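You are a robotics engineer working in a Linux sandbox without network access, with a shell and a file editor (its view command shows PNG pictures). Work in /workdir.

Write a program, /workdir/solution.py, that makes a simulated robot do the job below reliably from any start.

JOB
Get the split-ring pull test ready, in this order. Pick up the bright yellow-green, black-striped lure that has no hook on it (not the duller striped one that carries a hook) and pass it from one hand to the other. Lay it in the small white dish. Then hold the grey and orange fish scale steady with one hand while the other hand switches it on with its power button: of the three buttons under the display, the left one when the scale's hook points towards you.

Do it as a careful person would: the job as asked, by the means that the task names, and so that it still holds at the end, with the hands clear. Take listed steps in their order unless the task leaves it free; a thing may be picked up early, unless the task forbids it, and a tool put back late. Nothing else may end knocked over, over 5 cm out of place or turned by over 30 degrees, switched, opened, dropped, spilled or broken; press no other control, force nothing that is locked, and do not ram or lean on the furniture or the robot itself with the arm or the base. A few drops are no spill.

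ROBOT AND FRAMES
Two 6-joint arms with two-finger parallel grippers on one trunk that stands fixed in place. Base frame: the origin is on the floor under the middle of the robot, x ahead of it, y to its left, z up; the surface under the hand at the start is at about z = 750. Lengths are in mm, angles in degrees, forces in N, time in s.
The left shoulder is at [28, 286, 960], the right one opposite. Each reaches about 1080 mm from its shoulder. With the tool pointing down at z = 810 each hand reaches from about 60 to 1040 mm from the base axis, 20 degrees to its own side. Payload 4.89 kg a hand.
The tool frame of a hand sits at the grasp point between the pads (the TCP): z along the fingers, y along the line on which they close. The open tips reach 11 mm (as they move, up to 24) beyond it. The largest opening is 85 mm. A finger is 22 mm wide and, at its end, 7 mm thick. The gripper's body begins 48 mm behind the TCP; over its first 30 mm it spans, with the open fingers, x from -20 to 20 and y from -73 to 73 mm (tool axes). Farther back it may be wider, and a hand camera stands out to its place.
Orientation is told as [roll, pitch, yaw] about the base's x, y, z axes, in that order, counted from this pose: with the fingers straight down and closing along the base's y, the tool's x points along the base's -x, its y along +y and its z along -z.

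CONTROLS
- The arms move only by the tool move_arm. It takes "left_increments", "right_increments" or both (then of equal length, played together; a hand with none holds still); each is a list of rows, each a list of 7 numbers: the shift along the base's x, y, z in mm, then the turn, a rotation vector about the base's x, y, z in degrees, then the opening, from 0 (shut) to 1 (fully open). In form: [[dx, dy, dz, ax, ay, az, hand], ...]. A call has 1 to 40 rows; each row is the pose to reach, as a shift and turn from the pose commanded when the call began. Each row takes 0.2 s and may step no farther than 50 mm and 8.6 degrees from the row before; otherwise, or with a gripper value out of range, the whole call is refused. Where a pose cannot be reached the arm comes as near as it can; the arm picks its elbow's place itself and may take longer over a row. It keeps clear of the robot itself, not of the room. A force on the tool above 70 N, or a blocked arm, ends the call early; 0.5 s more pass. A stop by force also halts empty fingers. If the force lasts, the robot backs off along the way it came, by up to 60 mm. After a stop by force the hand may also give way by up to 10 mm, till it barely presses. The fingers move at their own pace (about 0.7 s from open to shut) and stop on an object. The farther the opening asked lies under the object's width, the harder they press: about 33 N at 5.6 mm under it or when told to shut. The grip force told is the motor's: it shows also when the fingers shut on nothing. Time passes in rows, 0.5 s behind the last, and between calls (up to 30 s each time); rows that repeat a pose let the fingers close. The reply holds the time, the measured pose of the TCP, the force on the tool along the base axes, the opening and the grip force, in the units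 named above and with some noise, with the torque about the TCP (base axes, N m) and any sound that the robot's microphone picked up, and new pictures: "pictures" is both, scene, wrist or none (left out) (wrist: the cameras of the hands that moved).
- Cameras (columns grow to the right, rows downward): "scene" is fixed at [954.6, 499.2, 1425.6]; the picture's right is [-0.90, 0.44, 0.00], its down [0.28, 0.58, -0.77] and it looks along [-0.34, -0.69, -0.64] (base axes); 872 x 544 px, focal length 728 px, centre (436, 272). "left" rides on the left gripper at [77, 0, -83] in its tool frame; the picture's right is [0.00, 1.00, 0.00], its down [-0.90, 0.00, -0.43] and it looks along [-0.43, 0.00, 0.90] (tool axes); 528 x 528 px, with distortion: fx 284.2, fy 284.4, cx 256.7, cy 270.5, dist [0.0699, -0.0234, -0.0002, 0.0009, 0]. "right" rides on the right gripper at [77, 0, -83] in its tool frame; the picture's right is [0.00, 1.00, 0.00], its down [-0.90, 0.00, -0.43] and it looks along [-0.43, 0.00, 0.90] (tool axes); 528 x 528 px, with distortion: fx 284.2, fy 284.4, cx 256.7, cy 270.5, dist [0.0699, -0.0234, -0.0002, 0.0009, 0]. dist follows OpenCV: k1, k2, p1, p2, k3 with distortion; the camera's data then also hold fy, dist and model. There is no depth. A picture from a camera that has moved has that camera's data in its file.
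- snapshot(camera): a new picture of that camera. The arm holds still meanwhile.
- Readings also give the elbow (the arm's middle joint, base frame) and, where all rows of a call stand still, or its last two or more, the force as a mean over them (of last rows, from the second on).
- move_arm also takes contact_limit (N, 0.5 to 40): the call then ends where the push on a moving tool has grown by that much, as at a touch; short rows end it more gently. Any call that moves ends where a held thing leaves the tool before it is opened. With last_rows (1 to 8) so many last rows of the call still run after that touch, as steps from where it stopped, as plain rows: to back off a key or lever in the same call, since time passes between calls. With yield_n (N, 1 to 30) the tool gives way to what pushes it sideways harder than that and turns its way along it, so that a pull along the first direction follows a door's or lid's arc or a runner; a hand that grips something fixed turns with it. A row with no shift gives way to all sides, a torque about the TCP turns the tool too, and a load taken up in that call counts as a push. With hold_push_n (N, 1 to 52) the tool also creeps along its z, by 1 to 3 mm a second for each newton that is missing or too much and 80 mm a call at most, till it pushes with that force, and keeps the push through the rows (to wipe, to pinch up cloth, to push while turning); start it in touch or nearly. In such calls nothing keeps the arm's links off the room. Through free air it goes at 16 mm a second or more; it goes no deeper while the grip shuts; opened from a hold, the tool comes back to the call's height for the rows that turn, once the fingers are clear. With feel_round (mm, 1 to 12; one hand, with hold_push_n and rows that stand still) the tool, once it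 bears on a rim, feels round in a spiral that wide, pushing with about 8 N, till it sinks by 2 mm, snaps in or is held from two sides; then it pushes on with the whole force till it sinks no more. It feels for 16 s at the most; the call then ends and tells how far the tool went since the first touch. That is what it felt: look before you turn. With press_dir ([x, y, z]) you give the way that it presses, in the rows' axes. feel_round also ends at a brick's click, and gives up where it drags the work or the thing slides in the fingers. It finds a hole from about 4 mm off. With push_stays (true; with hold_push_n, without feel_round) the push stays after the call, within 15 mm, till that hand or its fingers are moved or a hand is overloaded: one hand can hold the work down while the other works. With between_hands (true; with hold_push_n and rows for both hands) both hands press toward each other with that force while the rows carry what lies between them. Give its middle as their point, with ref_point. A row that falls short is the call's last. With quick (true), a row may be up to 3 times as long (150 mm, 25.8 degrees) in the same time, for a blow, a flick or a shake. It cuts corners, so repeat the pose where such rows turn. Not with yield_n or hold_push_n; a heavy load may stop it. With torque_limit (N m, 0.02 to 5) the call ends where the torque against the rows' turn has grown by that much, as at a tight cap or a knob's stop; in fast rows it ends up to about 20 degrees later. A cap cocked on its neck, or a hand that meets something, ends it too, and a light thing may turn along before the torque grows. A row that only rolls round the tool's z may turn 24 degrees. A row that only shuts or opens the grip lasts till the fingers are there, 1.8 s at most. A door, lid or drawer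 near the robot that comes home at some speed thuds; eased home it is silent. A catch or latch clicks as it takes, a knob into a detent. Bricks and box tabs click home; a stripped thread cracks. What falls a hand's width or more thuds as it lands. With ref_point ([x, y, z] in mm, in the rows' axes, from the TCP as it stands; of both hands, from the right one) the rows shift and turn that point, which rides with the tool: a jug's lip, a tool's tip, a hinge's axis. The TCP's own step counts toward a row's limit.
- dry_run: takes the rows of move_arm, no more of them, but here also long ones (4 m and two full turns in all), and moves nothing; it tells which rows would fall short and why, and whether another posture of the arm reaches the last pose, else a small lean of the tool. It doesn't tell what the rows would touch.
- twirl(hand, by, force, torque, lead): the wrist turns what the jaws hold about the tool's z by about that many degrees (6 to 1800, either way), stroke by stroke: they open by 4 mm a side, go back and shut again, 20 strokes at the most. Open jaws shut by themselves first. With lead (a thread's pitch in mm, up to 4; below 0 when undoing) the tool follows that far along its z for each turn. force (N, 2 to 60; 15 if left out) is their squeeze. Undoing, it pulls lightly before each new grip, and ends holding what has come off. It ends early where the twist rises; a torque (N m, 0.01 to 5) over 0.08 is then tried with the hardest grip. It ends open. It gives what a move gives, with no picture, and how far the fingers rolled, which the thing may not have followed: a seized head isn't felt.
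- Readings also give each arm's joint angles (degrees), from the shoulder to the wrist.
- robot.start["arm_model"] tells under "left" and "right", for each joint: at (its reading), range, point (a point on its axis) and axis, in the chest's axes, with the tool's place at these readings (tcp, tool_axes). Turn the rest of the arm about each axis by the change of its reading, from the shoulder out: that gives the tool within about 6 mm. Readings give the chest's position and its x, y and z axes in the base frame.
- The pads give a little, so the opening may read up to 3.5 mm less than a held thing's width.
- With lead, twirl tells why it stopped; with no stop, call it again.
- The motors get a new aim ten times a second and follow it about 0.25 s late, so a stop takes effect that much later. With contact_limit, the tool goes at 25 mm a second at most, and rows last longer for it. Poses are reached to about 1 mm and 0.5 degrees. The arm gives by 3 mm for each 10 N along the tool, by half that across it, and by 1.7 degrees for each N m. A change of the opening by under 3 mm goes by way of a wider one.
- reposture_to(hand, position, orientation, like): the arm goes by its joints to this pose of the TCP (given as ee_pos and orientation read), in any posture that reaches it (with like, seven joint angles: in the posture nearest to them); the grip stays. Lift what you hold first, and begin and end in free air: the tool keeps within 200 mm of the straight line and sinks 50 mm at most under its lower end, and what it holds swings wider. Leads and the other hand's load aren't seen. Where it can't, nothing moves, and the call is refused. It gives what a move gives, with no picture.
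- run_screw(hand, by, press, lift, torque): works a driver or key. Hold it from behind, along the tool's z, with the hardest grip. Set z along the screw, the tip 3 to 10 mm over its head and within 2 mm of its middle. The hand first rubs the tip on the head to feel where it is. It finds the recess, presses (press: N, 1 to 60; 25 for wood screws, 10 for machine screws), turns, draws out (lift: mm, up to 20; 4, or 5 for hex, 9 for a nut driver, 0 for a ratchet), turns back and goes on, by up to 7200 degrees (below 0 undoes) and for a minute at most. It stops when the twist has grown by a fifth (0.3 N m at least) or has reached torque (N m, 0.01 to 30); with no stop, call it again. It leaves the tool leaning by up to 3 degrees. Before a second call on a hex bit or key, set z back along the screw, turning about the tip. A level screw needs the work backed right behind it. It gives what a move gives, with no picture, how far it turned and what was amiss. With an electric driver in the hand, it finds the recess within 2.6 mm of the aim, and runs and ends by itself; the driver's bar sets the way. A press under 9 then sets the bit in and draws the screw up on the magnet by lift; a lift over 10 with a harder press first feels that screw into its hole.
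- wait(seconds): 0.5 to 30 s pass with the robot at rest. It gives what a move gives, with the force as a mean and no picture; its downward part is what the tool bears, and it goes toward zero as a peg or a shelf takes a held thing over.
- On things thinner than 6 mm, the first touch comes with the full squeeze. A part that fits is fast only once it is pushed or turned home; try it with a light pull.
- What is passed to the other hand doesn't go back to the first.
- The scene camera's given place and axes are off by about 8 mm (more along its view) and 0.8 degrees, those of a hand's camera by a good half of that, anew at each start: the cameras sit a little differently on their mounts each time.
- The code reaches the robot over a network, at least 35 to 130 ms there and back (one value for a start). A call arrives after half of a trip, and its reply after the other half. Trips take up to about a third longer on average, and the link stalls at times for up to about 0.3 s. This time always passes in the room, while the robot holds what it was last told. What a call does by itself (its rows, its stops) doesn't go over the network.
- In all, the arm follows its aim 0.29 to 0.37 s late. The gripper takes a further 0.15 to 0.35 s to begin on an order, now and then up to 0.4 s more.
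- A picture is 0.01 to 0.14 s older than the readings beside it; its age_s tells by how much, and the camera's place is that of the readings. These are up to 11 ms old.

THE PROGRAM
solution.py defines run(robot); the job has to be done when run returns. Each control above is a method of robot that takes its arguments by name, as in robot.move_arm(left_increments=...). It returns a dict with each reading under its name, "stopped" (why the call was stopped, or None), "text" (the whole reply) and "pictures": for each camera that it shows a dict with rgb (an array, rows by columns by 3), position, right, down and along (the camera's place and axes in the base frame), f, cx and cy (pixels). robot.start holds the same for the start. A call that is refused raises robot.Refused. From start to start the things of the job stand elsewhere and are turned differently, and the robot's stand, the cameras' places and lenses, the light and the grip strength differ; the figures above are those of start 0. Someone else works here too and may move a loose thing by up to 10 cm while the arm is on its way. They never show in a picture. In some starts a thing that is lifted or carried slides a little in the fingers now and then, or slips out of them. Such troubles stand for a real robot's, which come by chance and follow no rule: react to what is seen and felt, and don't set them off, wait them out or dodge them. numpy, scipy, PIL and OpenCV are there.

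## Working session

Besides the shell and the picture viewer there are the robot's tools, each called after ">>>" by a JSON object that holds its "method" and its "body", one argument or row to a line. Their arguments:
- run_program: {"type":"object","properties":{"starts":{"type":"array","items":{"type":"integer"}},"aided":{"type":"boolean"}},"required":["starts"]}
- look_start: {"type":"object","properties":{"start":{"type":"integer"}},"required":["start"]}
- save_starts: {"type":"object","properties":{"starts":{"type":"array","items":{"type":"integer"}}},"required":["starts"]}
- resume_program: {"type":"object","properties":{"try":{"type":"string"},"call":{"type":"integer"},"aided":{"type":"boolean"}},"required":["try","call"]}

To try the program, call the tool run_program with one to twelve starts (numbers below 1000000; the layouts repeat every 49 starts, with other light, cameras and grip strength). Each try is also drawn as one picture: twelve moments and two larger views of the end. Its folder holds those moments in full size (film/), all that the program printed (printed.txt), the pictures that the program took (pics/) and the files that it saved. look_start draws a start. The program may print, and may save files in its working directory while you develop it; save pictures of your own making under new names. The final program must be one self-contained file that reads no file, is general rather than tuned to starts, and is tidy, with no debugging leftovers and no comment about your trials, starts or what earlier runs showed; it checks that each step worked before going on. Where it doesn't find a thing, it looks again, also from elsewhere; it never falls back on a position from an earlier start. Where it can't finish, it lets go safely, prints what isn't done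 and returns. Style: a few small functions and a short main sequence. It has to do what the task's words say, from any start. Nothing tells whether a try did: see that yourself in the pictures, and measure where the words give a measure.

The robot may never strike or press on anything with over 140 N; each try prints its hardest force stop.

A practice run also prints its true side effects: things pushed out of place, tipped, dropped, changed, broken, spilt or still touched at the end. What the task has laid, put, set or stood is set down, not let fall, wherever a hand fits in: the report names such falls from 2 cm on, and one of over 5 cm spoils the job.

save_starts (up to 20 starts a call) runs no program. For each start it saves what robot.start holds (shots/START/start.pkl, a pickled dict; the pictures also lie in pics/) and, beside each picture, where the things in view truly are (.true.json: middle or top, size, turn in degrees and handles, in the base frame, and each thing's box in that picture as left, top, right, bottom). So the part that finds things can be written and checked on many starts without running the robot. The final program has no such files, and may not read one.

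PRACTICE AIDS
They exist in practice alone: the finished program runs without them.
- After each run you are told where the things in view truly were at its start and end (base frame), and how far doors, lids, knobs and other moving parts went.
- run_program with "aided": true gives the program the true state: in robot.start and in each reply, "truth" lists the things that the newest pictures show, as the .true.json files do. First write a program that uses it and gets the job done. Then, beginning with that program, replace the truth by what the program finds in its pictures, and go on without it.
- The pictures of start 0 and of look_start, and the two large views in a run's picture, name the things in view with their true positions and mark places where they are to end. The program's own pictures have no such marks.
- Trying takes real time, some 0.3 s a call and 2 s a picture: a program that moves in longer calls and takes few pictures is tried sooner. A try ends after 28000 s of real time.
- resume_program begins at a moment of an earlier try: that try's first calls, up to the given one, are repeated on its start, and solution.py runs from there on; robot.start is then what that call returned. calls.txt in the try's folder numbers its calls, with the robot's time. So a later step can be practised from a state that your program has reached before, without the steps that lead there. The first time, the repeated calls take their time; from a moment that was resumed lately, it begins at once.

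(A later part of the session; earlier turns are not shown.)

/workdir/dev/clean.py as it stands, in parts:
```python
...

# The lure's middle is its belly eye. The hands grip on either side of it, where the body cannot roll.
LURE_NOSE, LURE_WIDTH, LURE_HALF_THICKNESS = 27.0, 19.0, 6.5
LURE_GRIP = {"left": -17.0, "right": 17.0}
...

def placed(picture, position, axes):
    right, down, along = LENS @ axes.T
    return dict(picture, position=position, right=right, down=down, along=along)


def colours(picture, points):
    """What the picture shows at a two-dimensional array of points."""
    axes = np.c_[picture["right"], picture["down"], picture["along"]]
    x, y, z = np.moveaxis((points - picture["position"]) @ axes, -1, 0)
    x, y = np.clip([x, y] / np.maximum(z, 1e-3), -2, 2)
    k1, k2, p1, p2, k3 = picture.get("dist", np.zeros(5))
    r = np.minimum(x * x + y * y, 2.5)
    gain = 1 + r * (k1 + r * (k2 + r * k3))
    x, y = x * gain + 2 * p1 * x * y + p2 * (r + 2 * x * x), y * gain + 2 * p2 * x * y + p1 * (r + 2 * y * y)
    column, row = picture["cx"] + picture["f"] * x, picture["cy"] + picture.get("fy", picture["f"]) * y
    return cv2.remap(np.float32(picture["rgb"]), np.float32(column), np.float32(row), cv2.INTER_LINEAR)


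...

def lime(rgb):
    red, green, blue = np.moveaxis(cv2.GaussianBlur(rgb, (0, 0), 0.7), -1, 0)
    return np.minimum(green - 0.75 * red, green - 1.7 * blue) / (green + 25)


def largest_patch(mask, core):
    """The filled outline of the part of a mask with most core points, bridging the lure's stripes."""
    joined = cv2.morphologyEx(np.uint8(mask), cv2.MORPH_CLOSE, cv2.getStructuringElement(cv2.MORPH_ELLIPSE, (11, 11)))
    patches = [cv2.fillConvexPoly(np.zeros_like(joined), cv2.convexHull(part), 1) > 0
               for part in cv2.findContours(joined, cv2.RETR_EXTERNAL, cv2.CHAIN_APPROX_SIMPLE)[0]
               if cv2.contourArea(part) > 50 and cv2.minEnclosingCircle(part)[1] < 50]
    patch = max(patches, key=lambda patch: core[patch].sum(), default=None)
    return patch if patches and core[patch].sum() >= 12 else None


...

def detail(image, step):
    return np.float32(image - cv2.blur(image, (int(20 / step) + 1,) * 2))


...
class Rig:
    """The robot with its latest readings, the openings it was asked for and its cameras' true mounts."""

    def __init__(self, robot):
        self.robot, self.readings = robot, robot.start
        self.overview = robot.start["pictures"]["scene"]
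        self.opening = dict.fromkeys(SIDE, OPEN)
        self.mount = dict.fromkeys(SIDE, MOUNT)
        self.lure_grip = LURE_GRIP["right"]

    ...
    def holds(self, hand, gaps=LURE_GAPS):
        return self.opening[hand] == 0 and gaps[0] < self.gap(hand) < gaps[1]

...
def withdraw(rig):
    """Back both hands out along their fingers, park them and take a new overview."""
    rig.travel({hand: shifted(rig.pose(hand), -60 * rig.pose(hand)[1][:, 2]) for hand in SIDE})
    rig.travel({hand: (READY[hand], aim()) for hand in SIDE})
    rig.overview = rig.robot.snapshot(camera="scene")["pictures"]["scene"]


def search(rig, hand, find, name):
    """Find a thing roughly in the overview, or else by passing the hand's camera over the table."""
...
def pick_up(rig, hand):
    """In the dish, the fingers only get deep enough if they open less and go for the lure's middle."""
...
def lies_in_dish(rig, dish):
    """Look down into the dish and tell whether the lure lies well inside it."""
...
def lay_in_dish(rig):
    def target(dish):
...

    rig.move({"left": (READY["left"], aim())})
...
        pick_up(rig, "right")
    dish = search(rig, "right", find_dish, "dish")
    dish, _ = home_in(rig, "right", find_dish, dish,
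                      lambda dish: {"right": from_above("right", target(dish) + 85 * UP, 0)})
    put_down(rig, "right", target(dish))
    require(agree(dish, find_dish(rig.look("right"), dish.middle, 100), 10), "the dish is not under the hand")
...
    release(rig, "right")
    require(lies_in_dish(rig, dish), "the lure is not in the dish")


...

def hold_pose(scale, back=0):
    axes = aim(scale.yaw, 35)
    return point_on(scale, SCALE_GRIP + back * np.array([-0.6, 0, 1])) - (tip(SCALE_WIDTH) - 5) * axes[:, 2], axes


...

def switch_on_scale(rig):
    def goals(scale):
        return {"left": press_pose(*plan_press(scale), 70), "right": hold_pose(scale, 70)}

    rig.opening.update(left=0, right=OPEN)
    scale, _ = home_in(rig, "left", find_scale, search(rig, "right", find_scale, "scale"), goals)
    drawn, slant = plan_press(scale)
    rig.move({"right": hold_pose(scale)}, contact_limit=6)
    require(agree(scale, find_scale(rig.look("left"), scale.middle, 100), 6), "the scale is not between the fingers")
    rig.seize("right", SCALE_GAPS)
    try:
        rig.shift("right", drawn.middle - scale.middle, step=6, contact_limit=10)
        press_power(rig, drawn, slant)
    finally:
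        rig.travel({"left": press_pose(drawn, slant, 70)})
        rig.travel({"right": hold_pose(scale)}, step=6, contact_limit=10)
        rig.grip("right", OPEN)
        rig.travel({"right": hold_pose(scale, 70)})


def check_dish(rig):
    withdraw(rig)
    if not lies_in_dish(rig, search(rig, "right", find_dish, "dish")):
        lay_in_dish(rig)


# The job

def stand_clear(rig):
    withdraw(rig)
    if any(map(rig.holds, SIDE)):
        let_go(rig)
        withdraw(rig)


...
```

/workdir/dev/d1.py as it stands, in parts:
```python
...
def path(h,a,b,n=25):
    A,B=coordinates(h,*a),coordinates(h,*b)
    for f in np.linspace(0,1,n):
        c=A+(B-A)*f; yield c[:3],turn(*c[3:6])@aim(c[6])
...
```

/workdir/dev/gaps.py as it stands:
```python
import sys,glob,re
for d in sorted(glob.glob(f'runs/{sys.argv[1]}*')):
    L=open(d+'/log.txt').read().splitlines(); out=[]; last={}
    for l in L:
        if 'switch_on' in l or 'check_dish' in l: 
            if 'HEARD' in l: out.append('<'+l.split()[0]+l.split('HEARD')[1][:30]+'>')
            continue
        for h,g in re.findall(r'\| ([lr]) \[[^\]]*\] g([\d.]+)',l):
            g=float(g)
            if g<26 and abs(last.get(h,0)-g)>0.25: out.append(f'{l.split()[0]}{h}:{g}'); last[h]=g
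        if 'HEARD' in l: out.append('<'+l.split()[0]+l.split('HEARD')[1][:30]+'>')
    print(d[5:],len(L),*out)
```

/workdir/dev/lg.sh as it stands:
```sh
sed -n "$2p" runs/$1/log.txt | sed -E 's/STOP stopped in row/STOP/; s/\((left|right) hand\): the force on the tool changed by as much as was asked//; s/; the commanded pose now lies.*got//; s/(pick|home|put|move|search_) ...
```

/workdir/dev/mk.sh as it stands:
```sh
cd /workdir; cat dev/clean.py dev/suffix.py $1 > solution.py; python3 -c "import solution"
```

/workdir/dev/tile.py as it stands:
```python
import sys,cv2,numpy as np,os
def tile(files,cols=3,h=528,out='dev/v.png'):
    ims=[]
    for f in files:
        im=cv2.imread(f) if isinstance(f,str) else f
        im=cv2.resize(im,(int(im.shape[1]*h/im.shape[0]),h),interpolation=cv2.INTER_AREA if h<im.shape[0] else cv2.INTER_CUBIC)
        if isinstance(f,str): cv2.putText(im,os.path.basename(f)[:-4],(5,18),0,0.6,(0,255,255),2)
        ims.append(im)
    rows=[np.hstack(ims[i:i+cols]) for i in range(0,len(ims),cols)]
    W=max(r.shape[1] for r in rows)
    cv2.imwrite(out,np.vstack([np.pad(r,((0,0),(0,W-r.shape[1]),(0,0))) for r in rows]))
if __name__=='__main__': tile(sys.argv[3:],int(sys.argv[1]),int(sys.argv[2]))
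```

>>> {"method": "run_program", "body": {
  "starts": [1,5,13,31]
}}

```text
start 1: the program ran to its end; ended at 344 s after 91 calls; force stops 0; side effects: none; picture: runs/017_start1/film.png
truly, at the start (base frame, mm): lime lure middle [570.0, 137.0, 756.0], turned 154.0 degrees; trinket dish middle [612.0, -113.0, 762.0], turned -73.0 degrees; fish scale middle [955.0, -85.0, 764.0], turned -91.0 degrees; scale power button middle [948.0, -68.0, 780.0], slid to -0.0 (shut 0.0, open 2.0); treble hook middle [900.0, 146.0, 757.0], turned 170.0 degrees; treble hook middle [908.0, 96.0, 757.0], turned 175.0 degrees; shad lure middle [934.0, 131.0, 757.0], turned -99.0 degrees; charging cord middle [910.0, 465.0, 755.0]; scale hook middle [831.0, -83.0, 757.0], turned to -0.1 degrees (shut -100.0, open 100.0); earphone lead middle [992.0, 326.0, 751.0]; scale ring middle [857.0, -84.0, 764.0], turned to 15.1 degrees (shut -100.0, open 100.0); load stem middle [868.0, -84.0, 764.0], slid to -0.0 (shut -1.0, open 6.0); perch lure middle [1021.0, 216.0, 757.0], turned -81.0 degrees; lamp shade middle [1064.0, 399.0, 999.0], turned to -0.0 degrees (shut -35.0, open 50.0); small link pack middle [967.0, 65.0, 754.0], turned -77.0 degrees; left earbud cord middle [1006.0, 379.0, 753.0]
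truly, at the end (base frame, mm): lime lure middle [603.0, -113.0, 772.0], turned -1.0 degrees; trinket dish middle [612.0, -113.0, 762.0], turned -72.0 degrees; fish scale middle [956.0, -86.0, 764.0], turned -91.0 degrees; scale power button middle [949.0, -68.0, 780.0], slid to -0.0 (shut 0.0, open 2.0); charging cord middle [910.0, 465.0, 755.0]; laptop charger middle [575.0, 740.0, 800.0], turned -90.0 degrees; earphone lead middle [992.0, 326.0, 751.0]; earbud middle [985.0, 437.0, 756.0], turned 125.0 degrees; shad lure middle [934.0, 131.0, 757.0], turned -99.0 degrees; left earbud cord middle [1006.0, 379.0, 753.0]; scale hook middle [831.0, -83.0, 757.0], turned to 1.6 degrees (shut -100.0, open 100.0)
truly, parts that move: scale power button slides from 0 (shut) to 2 (open) mm: -0 at the start, -0 to 1.4 on the way, -0 at the end; scale hook turns from -100 (shut) to 100 (open) degrees: -0.1 at the start, -0.1 to 3.1 on the way, 1.6 at the end; scale ring turns from -100 (shut) to 100 (open) degrees: 15.1 at the start, 15.1 to 15.5 on the way, 15.1 at the end; load stem slides from -1 (shut) to 6 (open) mm: -0 at the start, -0 to -0 on the way, 0 at the end; lamp shade turns from -35 (shut) to 50 (open) degrees: -0 at the start, -0 to -0 on the way, -0 at the end; battery lid turns from 0 (shut) to 120 (open) degrees: -0 at the start, -0 to -0 on the way, -0 at the end; scale zero button slides from 0 (shut) to 2 (open) mm: -0 at the start, -0 to -0 on the way, -0 at the end; link pack lid turns from 0 (shut) to 170 (open) degrees: -0 at the start, -0 to -0 on the way, -0 at the end
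FAULT overdish
lay_in_dish: slip
Done.

start 5: the program ran to its end; ended at 337 s after 91 calls; force stops 0; side effects: none; picture: runs/017_start5/film.png
truly, at the start (base frame, mm): lime lure middle [575.0, 130.0, 756.0], turned -179.0 degrees; trinket dish middle [544.0, -287.0, 762.0], turned -87.0 degrees; fish scale middle [905.0, -85.0, 764.0], turned -91.0 degrees; scale power button middle [898.0, -68.0, 780.0], slid to -0.0 (shut 0.0, open 2.0); treble hook middle [850.0, 146.0, 757.0], turned 170.0 degrees; treble hook middle [858.0, 96.0, 757.0], turned 175.0 degrees; shad lure middle [884.0, 131.0, 757.0], turned -99.0 degrees; scale hook middle [781.0, -83.0, 757.0], turned to -0.1 degrees (shut -100.0, open 100.0); small link pack middle [917.0, 65.0, 754.0], turned -77.0 degrees; load stem middle [818.0, -84.0, 764.0], slid to -0.0 (shut -1.0, open 6.0); battery lid middle [850.0, -85.0, 778.0], turned to -0.0 degrees (shut 0.0, open 120.0); link pack lid middle [953.0, 70.0, 760.0], turned to -0.0 degrees (shut 0.0, open 170.0); perch lure middle [971.0, 216.0, 757.0], turned -81.0 degrees; earphone lead middle [942.0, 326.0, 751.0]; treble hook middle [979.0, 151.0, 758.0], turned -88.0 degrees; lamp shade middle [1014.0, 399.0, 999.0], turned to -0.0 degrees (shut -35.0, open 50.0)
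truly, at the end (base frame, mm): lime lure middle [542.0, -293.0, 768.0], turned -3.0 degrees; trinket dish middle [544.0, -289.0, 762.0], turned -88.0 degrees; fish scale middle [909.0, -86.0, 764.0], turned -91.0 degrees; scale power button middle [903.0, -69.0, 780.0], slid to -0.0 (shut 0.0, open 2.0); charging cord middle [860.0, 465.0, 755.0]; earphone lead middle [942.0, 326.0, 751.0]; earbud middle [935.0, 437.0, 756.0], turned 125.0 degrees; shad lure middle [884.0, 131.0, 757.0], turned -99.0 degrees; left earbud cord middle [956.0, 379.0, 753.0]; laptop charger middle [525.0, 740.0, 800.0], turned -90.0 degrees; scale hook middle [785.0, -84.0, 757.0], turned to 0.4 degrees (shut -100.0, open 100.0); lamp shade middle [1014.0, 399.0, 999.0], turned to -0.0 degrees (shut -35.0, open 50.0); micro usb plug middle [974.0, 454.0, 754.0], turned 80.0 degrees; battery lid catch middle [839.0, -99.0, 778.0], turned to -0.0 degrees (shut 0.0, open 30.0); scale ring middle [811.0, -84.0, 764.0], turned to 15.1 degrees (shut -100.0, open 100.0); lamp cord middle [921.0, 595.0, 784.0]
truly, parts that move: scale power button slides from 0 (shut) to 2 (open) mm: -0 at the start, -0 to 1.5 on the way, -0 at the end; scale hook turns from -100 (shut) to 100 (open) degrees: -0.1 at the start, -0.1 to 2.3 on the way, 0.4 at the end; load stem slides from -1 (shut) to 6 (open) mm: -0 at the start, -0 to -0 on the way, 0 at the end; battery lid turns from 0 (shut) to 120 (open) degrees: -0 at the start, -0 to -0 on the way, -0 at the end; link pack lid turns from 0 (shut) to 170 (open) degrees: -0 at the start, -0 to -0 on the way, -0 at the end; lamp shade turns from -35 (shut) to 50 (open) degrees: -0 at the start, -0 to -0 on the way, -0 at the end; scale zero button slides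 from 0 (shut) to 2 (open) mm: -0 at the start, -0 to -0 on the way, -0 at the end; scale unit button slides from 0 (shut) to 2 (open) mm: -0 at the start, -0 to -0 on the way, -0 at the end
FAULT overdish
lay_in_dish: slip
Done.

start 13: the program ran to its end; ended at 378 s after 111 calls; force stops 0; side effects: none; picture: runs/017_start13/film.png
truly, at the start (base frame, mm): lime lure middle [657.0, 141.0, 756.0], turned -52.0 degrees; trinket dish middle [745.0, -100.0, 762.0], turned 77.0 degrees; fish scale middle [1005.0, -35.0, 764.0], turned -91.0 degrees; scale power button middle [998.0, -18.0, 780.0], slid to -0.0 (shut 0.0, open 2.0); treble hook middle [950.0, 196.0, 757.0], turned 170.0 degrees; treble hook middle [958.0, 146.0, 757.0], turned 175.0 degrees; shad lure middle [984.0, 181.0, 757.0], turned -99.0 degrees; scale hook middle [881.0, -33.0, 757.0], turned to -0.1 degrees (shut -100.0, open 100.0); battery lid middle [950.0, -35.0, 778.0], turned to -0.0 degrees (shut 0.0, open 120.0); small link pack middle [1017.0, 115.0, 754.0], turned -77.0 degrees
truly, at the end (base frame, mm): lime lure middle [736.0, -100.0, 772.0], turned -1.0 degrees; trinket dish middle [745.0, -100.0, 762.0], turned 77.0 degrees; fish scale middle [1005.0, -35.0, 764.0], turned -91.0 degrees; scale power button middle [999.0, -18.0, 780.0], slid to -0.0 (shut 0.0, open 2.0); treble hook middle [950.0, 196.0, 757.0], turned 170.0 degrees; charging cord middle [960.0, 515.0, 755.0]; treble hook middle [958.0, 146.0, 757.0], turned 175.0 degrees
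truly, parts that move: scale power button slides from 0 (shut) to 2 (open) mm: -0 at the start, -0 to 1.4 on the way, -0 at the end; scale hook turns from -100 (shut) to 100 (open) degrees: -0.1 at the start, -0.1 to 2.2 on the way, 1.2 at the end; battery lid turns from 0 (shut) to 120 (open) degrees: -0 at the start, -0 to -0 on the way, -0 at the end; scale zero button slides from 0 (shut) to 2 (open) mm: -0 at the start, -0 to -0 on the way, -0 at the end; scale unit button slides from 0 (shut) to 2 (open) mm: -0 at the start, -0 to -0 on the way, -0 at the end; link pack lid turns from 0 (shut) to 170 (open) degrees: -0 at the start, -0 to -0 on the way, -0 at the end; link pack catch turns from 0 (shut) to 30 (open) degrees: -0 at the start, -0 to -0 on the way, -0 at the end; scroll wheel turns from 0 (shut) to 360 (open) degrees: 0 at the start, 0 to 0 on the way, 0 at the end
FAULT after
lay_in_dish: the right camera does not show what it came for
FAULT overdish
lay_in_dish: slip
Done.

start 31: the program ran to its end; ended at 373 s after 107 calls; force stops 0; side effects: none; picture: runs/017_start31/film.png
truly, at the start (base frame, mm): lime lure middle [692.0, -81.0, 756.0], turned 79.0 degrees; trinket dish middle [620.0, -302.0, 762.0], turned 173.0 degrees; fish scale middle [1005.0, -35.0, 764.0], turned -91.0 degrees; scale power button middle [998.0, -18.0, 780.0], slid to -0.0 (shut 0.0, open 2.0)
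truly, at the end (base frame, mm): lime lure middle [617.0, -296.0, 769.0], turned 2.0 degrees; trinket dish middle [620.0, -302.0, 762.0], turned 173.0 degrees; fish scale middle [1006.0, -35.0, 764.0], turned -89.0 degrees; scale power button middle [999.0, -18.0, 780.0], slid to -0.0 (shut 0.0, open 2.0); treble hook middle [950.0, 196.0, 757.0], turned 170.0 degrees; charging cord middle [960.0, 515.0, 755.0]; treble hook middle [958.0, 146.0, 757.0], turned 175.0 degrees
truly, parts that move: scale power button slides from 0 (shut) to 2 (open) mm: -0 at the start, -0 to 1.4 on the way, -0 at the end; scale hook turns from -100 (shut) to 100 (open) degrees: -0.1 at the start, -4.6 to -0.1 on the way, -2.4 at the end; battery lid turns from 0 (shut) to 120 (open) degrees: -0 at the start, -0 to -0 on the way, -0 at the end; scale unit button slides from 0 (shut) to 2 (open) mm: -0 at the start, -0 to -0 on the way, -0 at the end; scale zero button slides from 0 (shut) to 2 (open) mm: -0 at the start, -0 to -0 on the way, -0 at the end; link pack lid turns from 0 (shut) to 170 (open) degrees: -0 at the start, -0 to -0 on the way, -0 at the end; scroll wheel turns from 0 (shut) to 360 (open) degrees: 0 at the start, 0 to 0 on the way, 0 at the end; scale ring turns from -100 (shut) to 100 (open) degrees: 15.1 at the start, 15.1 to 15.1 on the way, 15.1 at the end
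FAULT meet
pass_lure: slip
FAULT overdish
lay_in_dish: slip
Done.
```

```bash
cd /workdir; python3 dev/gaps.py 017 | cut -c1-220; sh dev/lg.sh 017_start13 22,36; python3 - <<'E'
import sys,glob,cv2; sys.path.insert(0,'dev')
from tile import tile
ims=[cv2.imread(sorted(glob.glob(f'runs/017_start{s}/pics/*_scene.png'))[-1])[180:544,60:620] for s in (1,5,13,31)]
ims+=[cv2.imread(f)[60:424,:] for f in sorted(glob.glob('runs/017_start13/pics/*_right.png'))[3:5]]
tile(ims,3,300)
E
```

```text
017_start1 84 12l:16.9 19r:19.4 30r:0.0 42r:12.2 <67 click> 82l:0.1
017_start13 104 12l:16.8 19r:19.7 <23 thud> 24r:0.0 39r:18.8 41r:11.7 48r:0.0 62r:11.6 <87 click> 102l:0.2
017_start31 100 12l:17.7 14l:17.2 16l:0.1 28l:17.2 35r:19.4 46r:0.1 58r:12.6 <83 click> 98l:0.2
017_start5 84 12l:17.2 19r:18.7 30r:0.0 42r:12.7 <67 click> 82l:0.1
22 t=40.0 move | l [600, 352, 929] g50.1 F[-1, 0, 0]
23 t=42.0 drop>grip | r [643, -45, 896] g45.4 F[0, -1, 0] HEARD thud
24 t=44.1 drop>grip | r [643, -45, 896] g0.0 F[0, 1, 0]
25 t=49.7 pick_up>home_in>move | r [658, 144, 840] g42.5 F[1, 0, 0]
26 t=50.5 pick_up>home_in>look | r [657, 144, 840] g42.5 F[0, -1, 0]
27 t=51.6 withdraw | l [600, 354, 988] g50.1 F[-1, 0, 0] | r [657, 144, 900] g42.5 F[-1, 0, 0]
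28 t=56.1 withdraw | l [600, 348, 930] g50.1 F[-1, 0, 0] | r [600, -421, 929] g42.5 F[-1, 1, 0]
29 t=None withdraw
30 t=57.0 move | l [600, 350, 930] g50.1 F[1, 0, 0]
31 t=62.9 pick_up>home_in>move | r [713, -9, 839] g42.5 F[0, 0, 0]
32 t=63.8 pick_up>home_in>look | r [713, -9, 839] g42.5 F[0, 0, 0]
33 t=64.7 pick_up>home_in>move | r [697, 4, 840] g42.5 F[0, 0, 0]
34 t=65.6 pick_up>home_in>look | r [698, 4, 840] g42.5 F[0, 1, 0]
35 t=68.6 pick_up>move | r [699, 4, 782] g42.5 F[0, 0, 0]
36 t=70.7 pick_up>shift | r [698, 4, 772] g42.5 F[0, 0, 0] STOP 8 
```

View /workdir/dev/v.png

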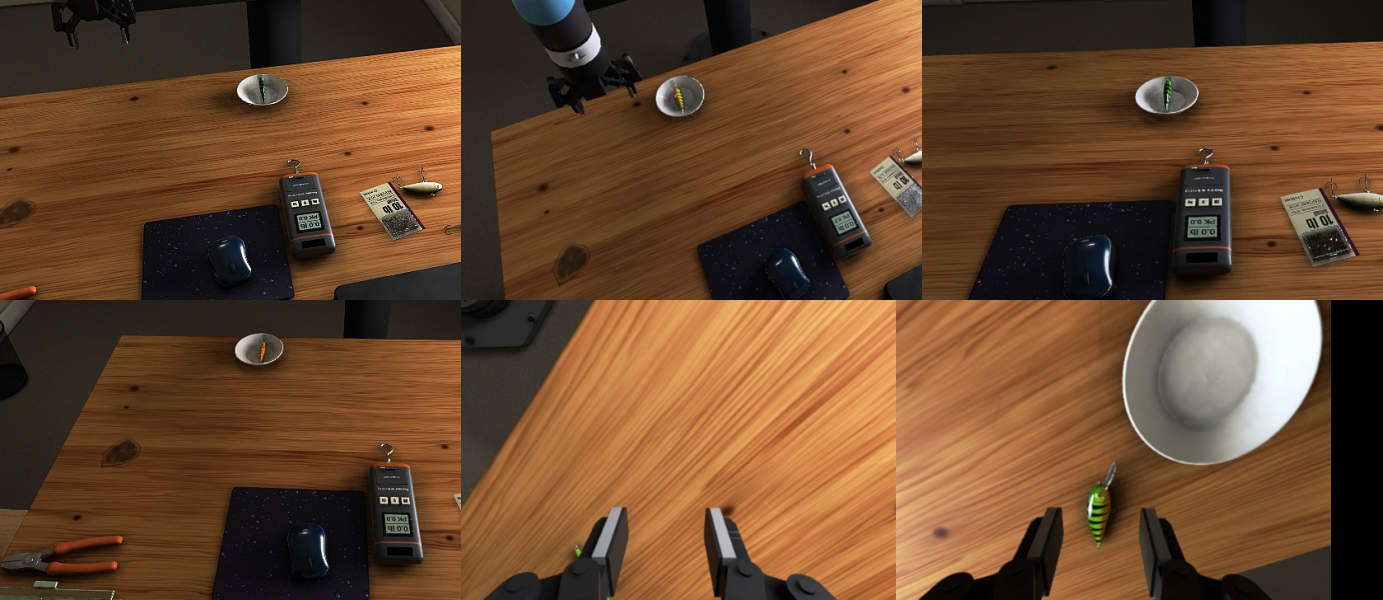

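```bash
cd /workdir; python3 - <<'E'
s=open('dev/clean.py').read()
def rep(a,b):
    global s
    assert s.count(a)==1,(s.count(a),a); s=s.replace(a,b)
rep('''    if not rig.holds("right"):
        pick_up(rig, "right")
''','''    if not rig.holds("right"):
        withdraw(rig)
        pick_up(rig, "right")
''')
rep('''# The lure's middle is its belly eye. The hands grip on either side of it, where the body cannot roll.
''','''# The lure's middle is its belly eye; the hands grip on either side of it, counted towards the head.
''')
rep('''def check_dish(rig):
    withdraw(rig)
    if not lies_in_dish(rig, search(rig, "right", find_dish, "dish")):
        lay_in_dish(rig)


# The job
''','''# The job

def check_dish(rig):
    withdraw(rig)
    if not lies_in_dish(rig, search(rig, "right", find_dish, "dish")):
        lay_in_dish(rig)

''')
rep('''def largest_patch(''','''def best_patch(''')
s=s.replace('largest_patch(','best_patch(')
rep('''def lime(rgb):
''','''def lime(rgb):
    """How strongly each point is yellow-green: above zero on the lure, below it on the wood."""
''')
rep('''def detail(image, step):
''','''def detail(image, step):
    """An image, sampled every step mm, less its broad shading."""
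''')
rep('''def colours(picture, points):''','''def colours(picture, points):''')
rep('''def placed(picture, position, axes):
''','''def placed(picture, position, axes):
    """A hand camera's picture, told where the camera was and how the tool was turned."""
''')
rep('''def hold_pose(scale, back=0):
''','''def hold_pose(scale, back=0):
    """The right fingers take the scale by its sides, near the hook and clear of the buttons."""
''')
rep('''def switch_on_scale(rig):
''','''def switch_on_scale(rig):
    """The right hand holds the scale, drawing it nearer for the while if the left cannot reach it."""
''')
rep('''    """The robot with its latest readings, the openings it was asked for and its cameras' true mounts."""''',
'''    """The robot with its latest readings, its cameras' true mounts and what its hands were told to do."""''')
open('dev/clean.py','w').write(s)
E
cp dev/clean.py solution.py; python3 -c "import solution"; awk 'length>120' solution.py; python3 -m pyflakes solution.py 2>&1 | head -3; sed -n '/^def calibrate/,$p' solution.py | sed -n '38,140p'
python3 -c "
print([49*k+l for k,l in zip([20,131,407,977,2311,5003,7717,9001,12007,15013,17389,20101],[16,18,23,25,27,29,30,33,34,36,37,38])])
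print([49*k+l for k,l in zip([33,251,613,1201,3301,4409,6007,8111,11003,14009,16411,19001],[39,40,41,42,45,46,48,17,44,7,26,28])])"
```

```text
python3.13: No module named pyflakes
    raise Setback(f"the {hand} camera's views do not agree")


# The lure

def pick_up(rig, hand):
    """In the dish, the fingers only get deep enough if they open less and go for the lure's middle."""
    def grip_pose(lure):
        return from_above(hand, point_on(lure, [rig.lure_grip, 0, -LURE_HALF_THICKNESS]), lure.yaw + 180)

    def on_table(lure):
        return lure.middle[2] < TABLE + LURE_HALF_THICKNESS + 1

    def hover(lure):
        rig.opening[hand], rig.lure_grip = (42, LURE_GRIP[hand]) if on_table(lure) else (32, 0)
        return {hand: shifted(grip_pose(lure), 65 * UP)}

    lure, _ = home_in(rig, hand, find_lure, search(rig, hand, find_lure, "lure"), hover)
    rig.move({hand: shifted(grip_pose(lure), 8 * UP)}, contact_limit=5)
    rig.shift(hand, -16 * UP, step=2, contact_limit=3)
    # The fingertips advance as they close.
    rig.shift(hand, (tip(LURE_WIDTH) - tip(rig.opening[hand]) + 1) * UP)
    if on_table(lure):
        require(agree(lure, find_lure(rig.look(hand), lure.middle, 100), 6, 15), "the lure is not between the fingers")
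    rig.seize(hand, LURE_GAPS)
    rig.shift(hand, 50 * UP)
    require(rig.holds(hand), "the lure did not come up")


def put_down(rig, hand, target):
    """Lower the held lure until it touches what lies under the target."""
    pose = from_above(hand, target, 0)
    if not rig.travel({hand: shifted(pose, 45 * UP)}, contact_limit=4):
        rig.travel({hand: pose}, step=2, contact_limit=2.5)


def release(rig, hand):
    rig.shift(hand, 1.5 * UP)
    rig.grip(hand, rig.gap(hand) + 16)
    rig.shift(hand, 75 * UP)


def let_go(rig):
    """Set the lure down on the table if a hand still holds it."""
    for hand in filter(rig.holds, SIDE):
        spot = np.r_[MEETING[0], 180 * SIDE[hand], TABLE - 4]
        rig.move({hand: from_above(hand, spot + 90 * UP, 0)})
        put_down(rig, hand, spot)
        release(rig, hand)


def pass_lure(rig):
    """The hands meet tip to tip, the left holding the lure's tail half and the right taking its head."""
    let_go(rig)
    pick_up(rig, "left")
    giver = aim(-65, 80, -90)
    taker = giver @ np.diag([1.0, -1.0, -1.0])
    headward, forward = giver[:, 0], giver[:, 2]
    rig.opening["right"] = 50
    rig.move({"left": (MEETING - (tip(LURE_WIDTH) - 5) * forward, giver),
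              "right": (MEETING + 35 * headward + 80 * forward, taker)})
    nose = find_held_nose([rig.look(hand) for hand in SIDE], MEETING, giver)
    require(rig.holds("left") and nose is not None, "the lure is not seen in the left hand")
    out, _, ahead = (nose - MEETING) @ giver
    require(28 < out < 62 and abs(ahead) < 25, "the lure has slid too far in the left hand")
    share = 1 - (LURE_NOSE - LURE_GRIP["right"]) / np.hypot(out, ahead)
    place = MEETING + max(share * out, 26) * headward + (share * ahead + tip(LURE_WIDTH) - 12) * forward
    rig.move({"right": (place + 40 * forward, taker)})
    rig.move({"right": (place, taker)}, contact_limit=5)
    rig.seize("right", LURE_GAPS)
    rig.lure_grip = LURE_GRIP["right"]
    rig.grip("left", 50)
    require(rig.holds("right"), "the lure fell as the left hand opened")
    rig.shift("left", -100 * forward)


def lies_in_dish(rig, dish):
    """Look down into the dish and tell whether the lure lies well inside it."""
    def goals(dish):
        return {"right": from_above("right", dish.middle + [30, 0, 70], 0)}

    dish, picture = home_in(rig, "right", find_dish, dish, goals)
    return agree(dish, find_lure_in_dish(picture, dish), 25, 181)


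def lay_in_dish(rig):
    def target(dish):
        return np.r_[dish.middle[:2] - [rig.lure_grip - 2, 0], TABLE + 2]

    rig.move({"left": (READY["left"], aim())})
    if not rig.holds("right"):
        withdraw(rig)
        pick_up(rig, "right")
    dish = search(rig, "right", find_dish, "dish")
    dish, _ = home_in(rig, "right", find_dish, dish,
                      lambda dish: {"right": from_above("right", target(dish) + 85 * UP, 0)})
    put_down(rig, "right", target(dish))
    require(agree(dish, find_dish(rig.look("right"), dish.middle, 100), 10), "the dish is not under the hand")
    require(rig.holds("right"), "the lure slipped out on the way down")
    release(rig, "right")
    require(lies_in_dish(rig, dish), "the lure is not in the dish")


[996, 6437, 19966, 47898, 113266, 245176, 378163, 441082, 588377, 735673, 852098, 984987]
[1656, 12339, 30078, 58891, 161794, 216087, 294391, 397456, 539191, 686448, 804165, 931077]
```

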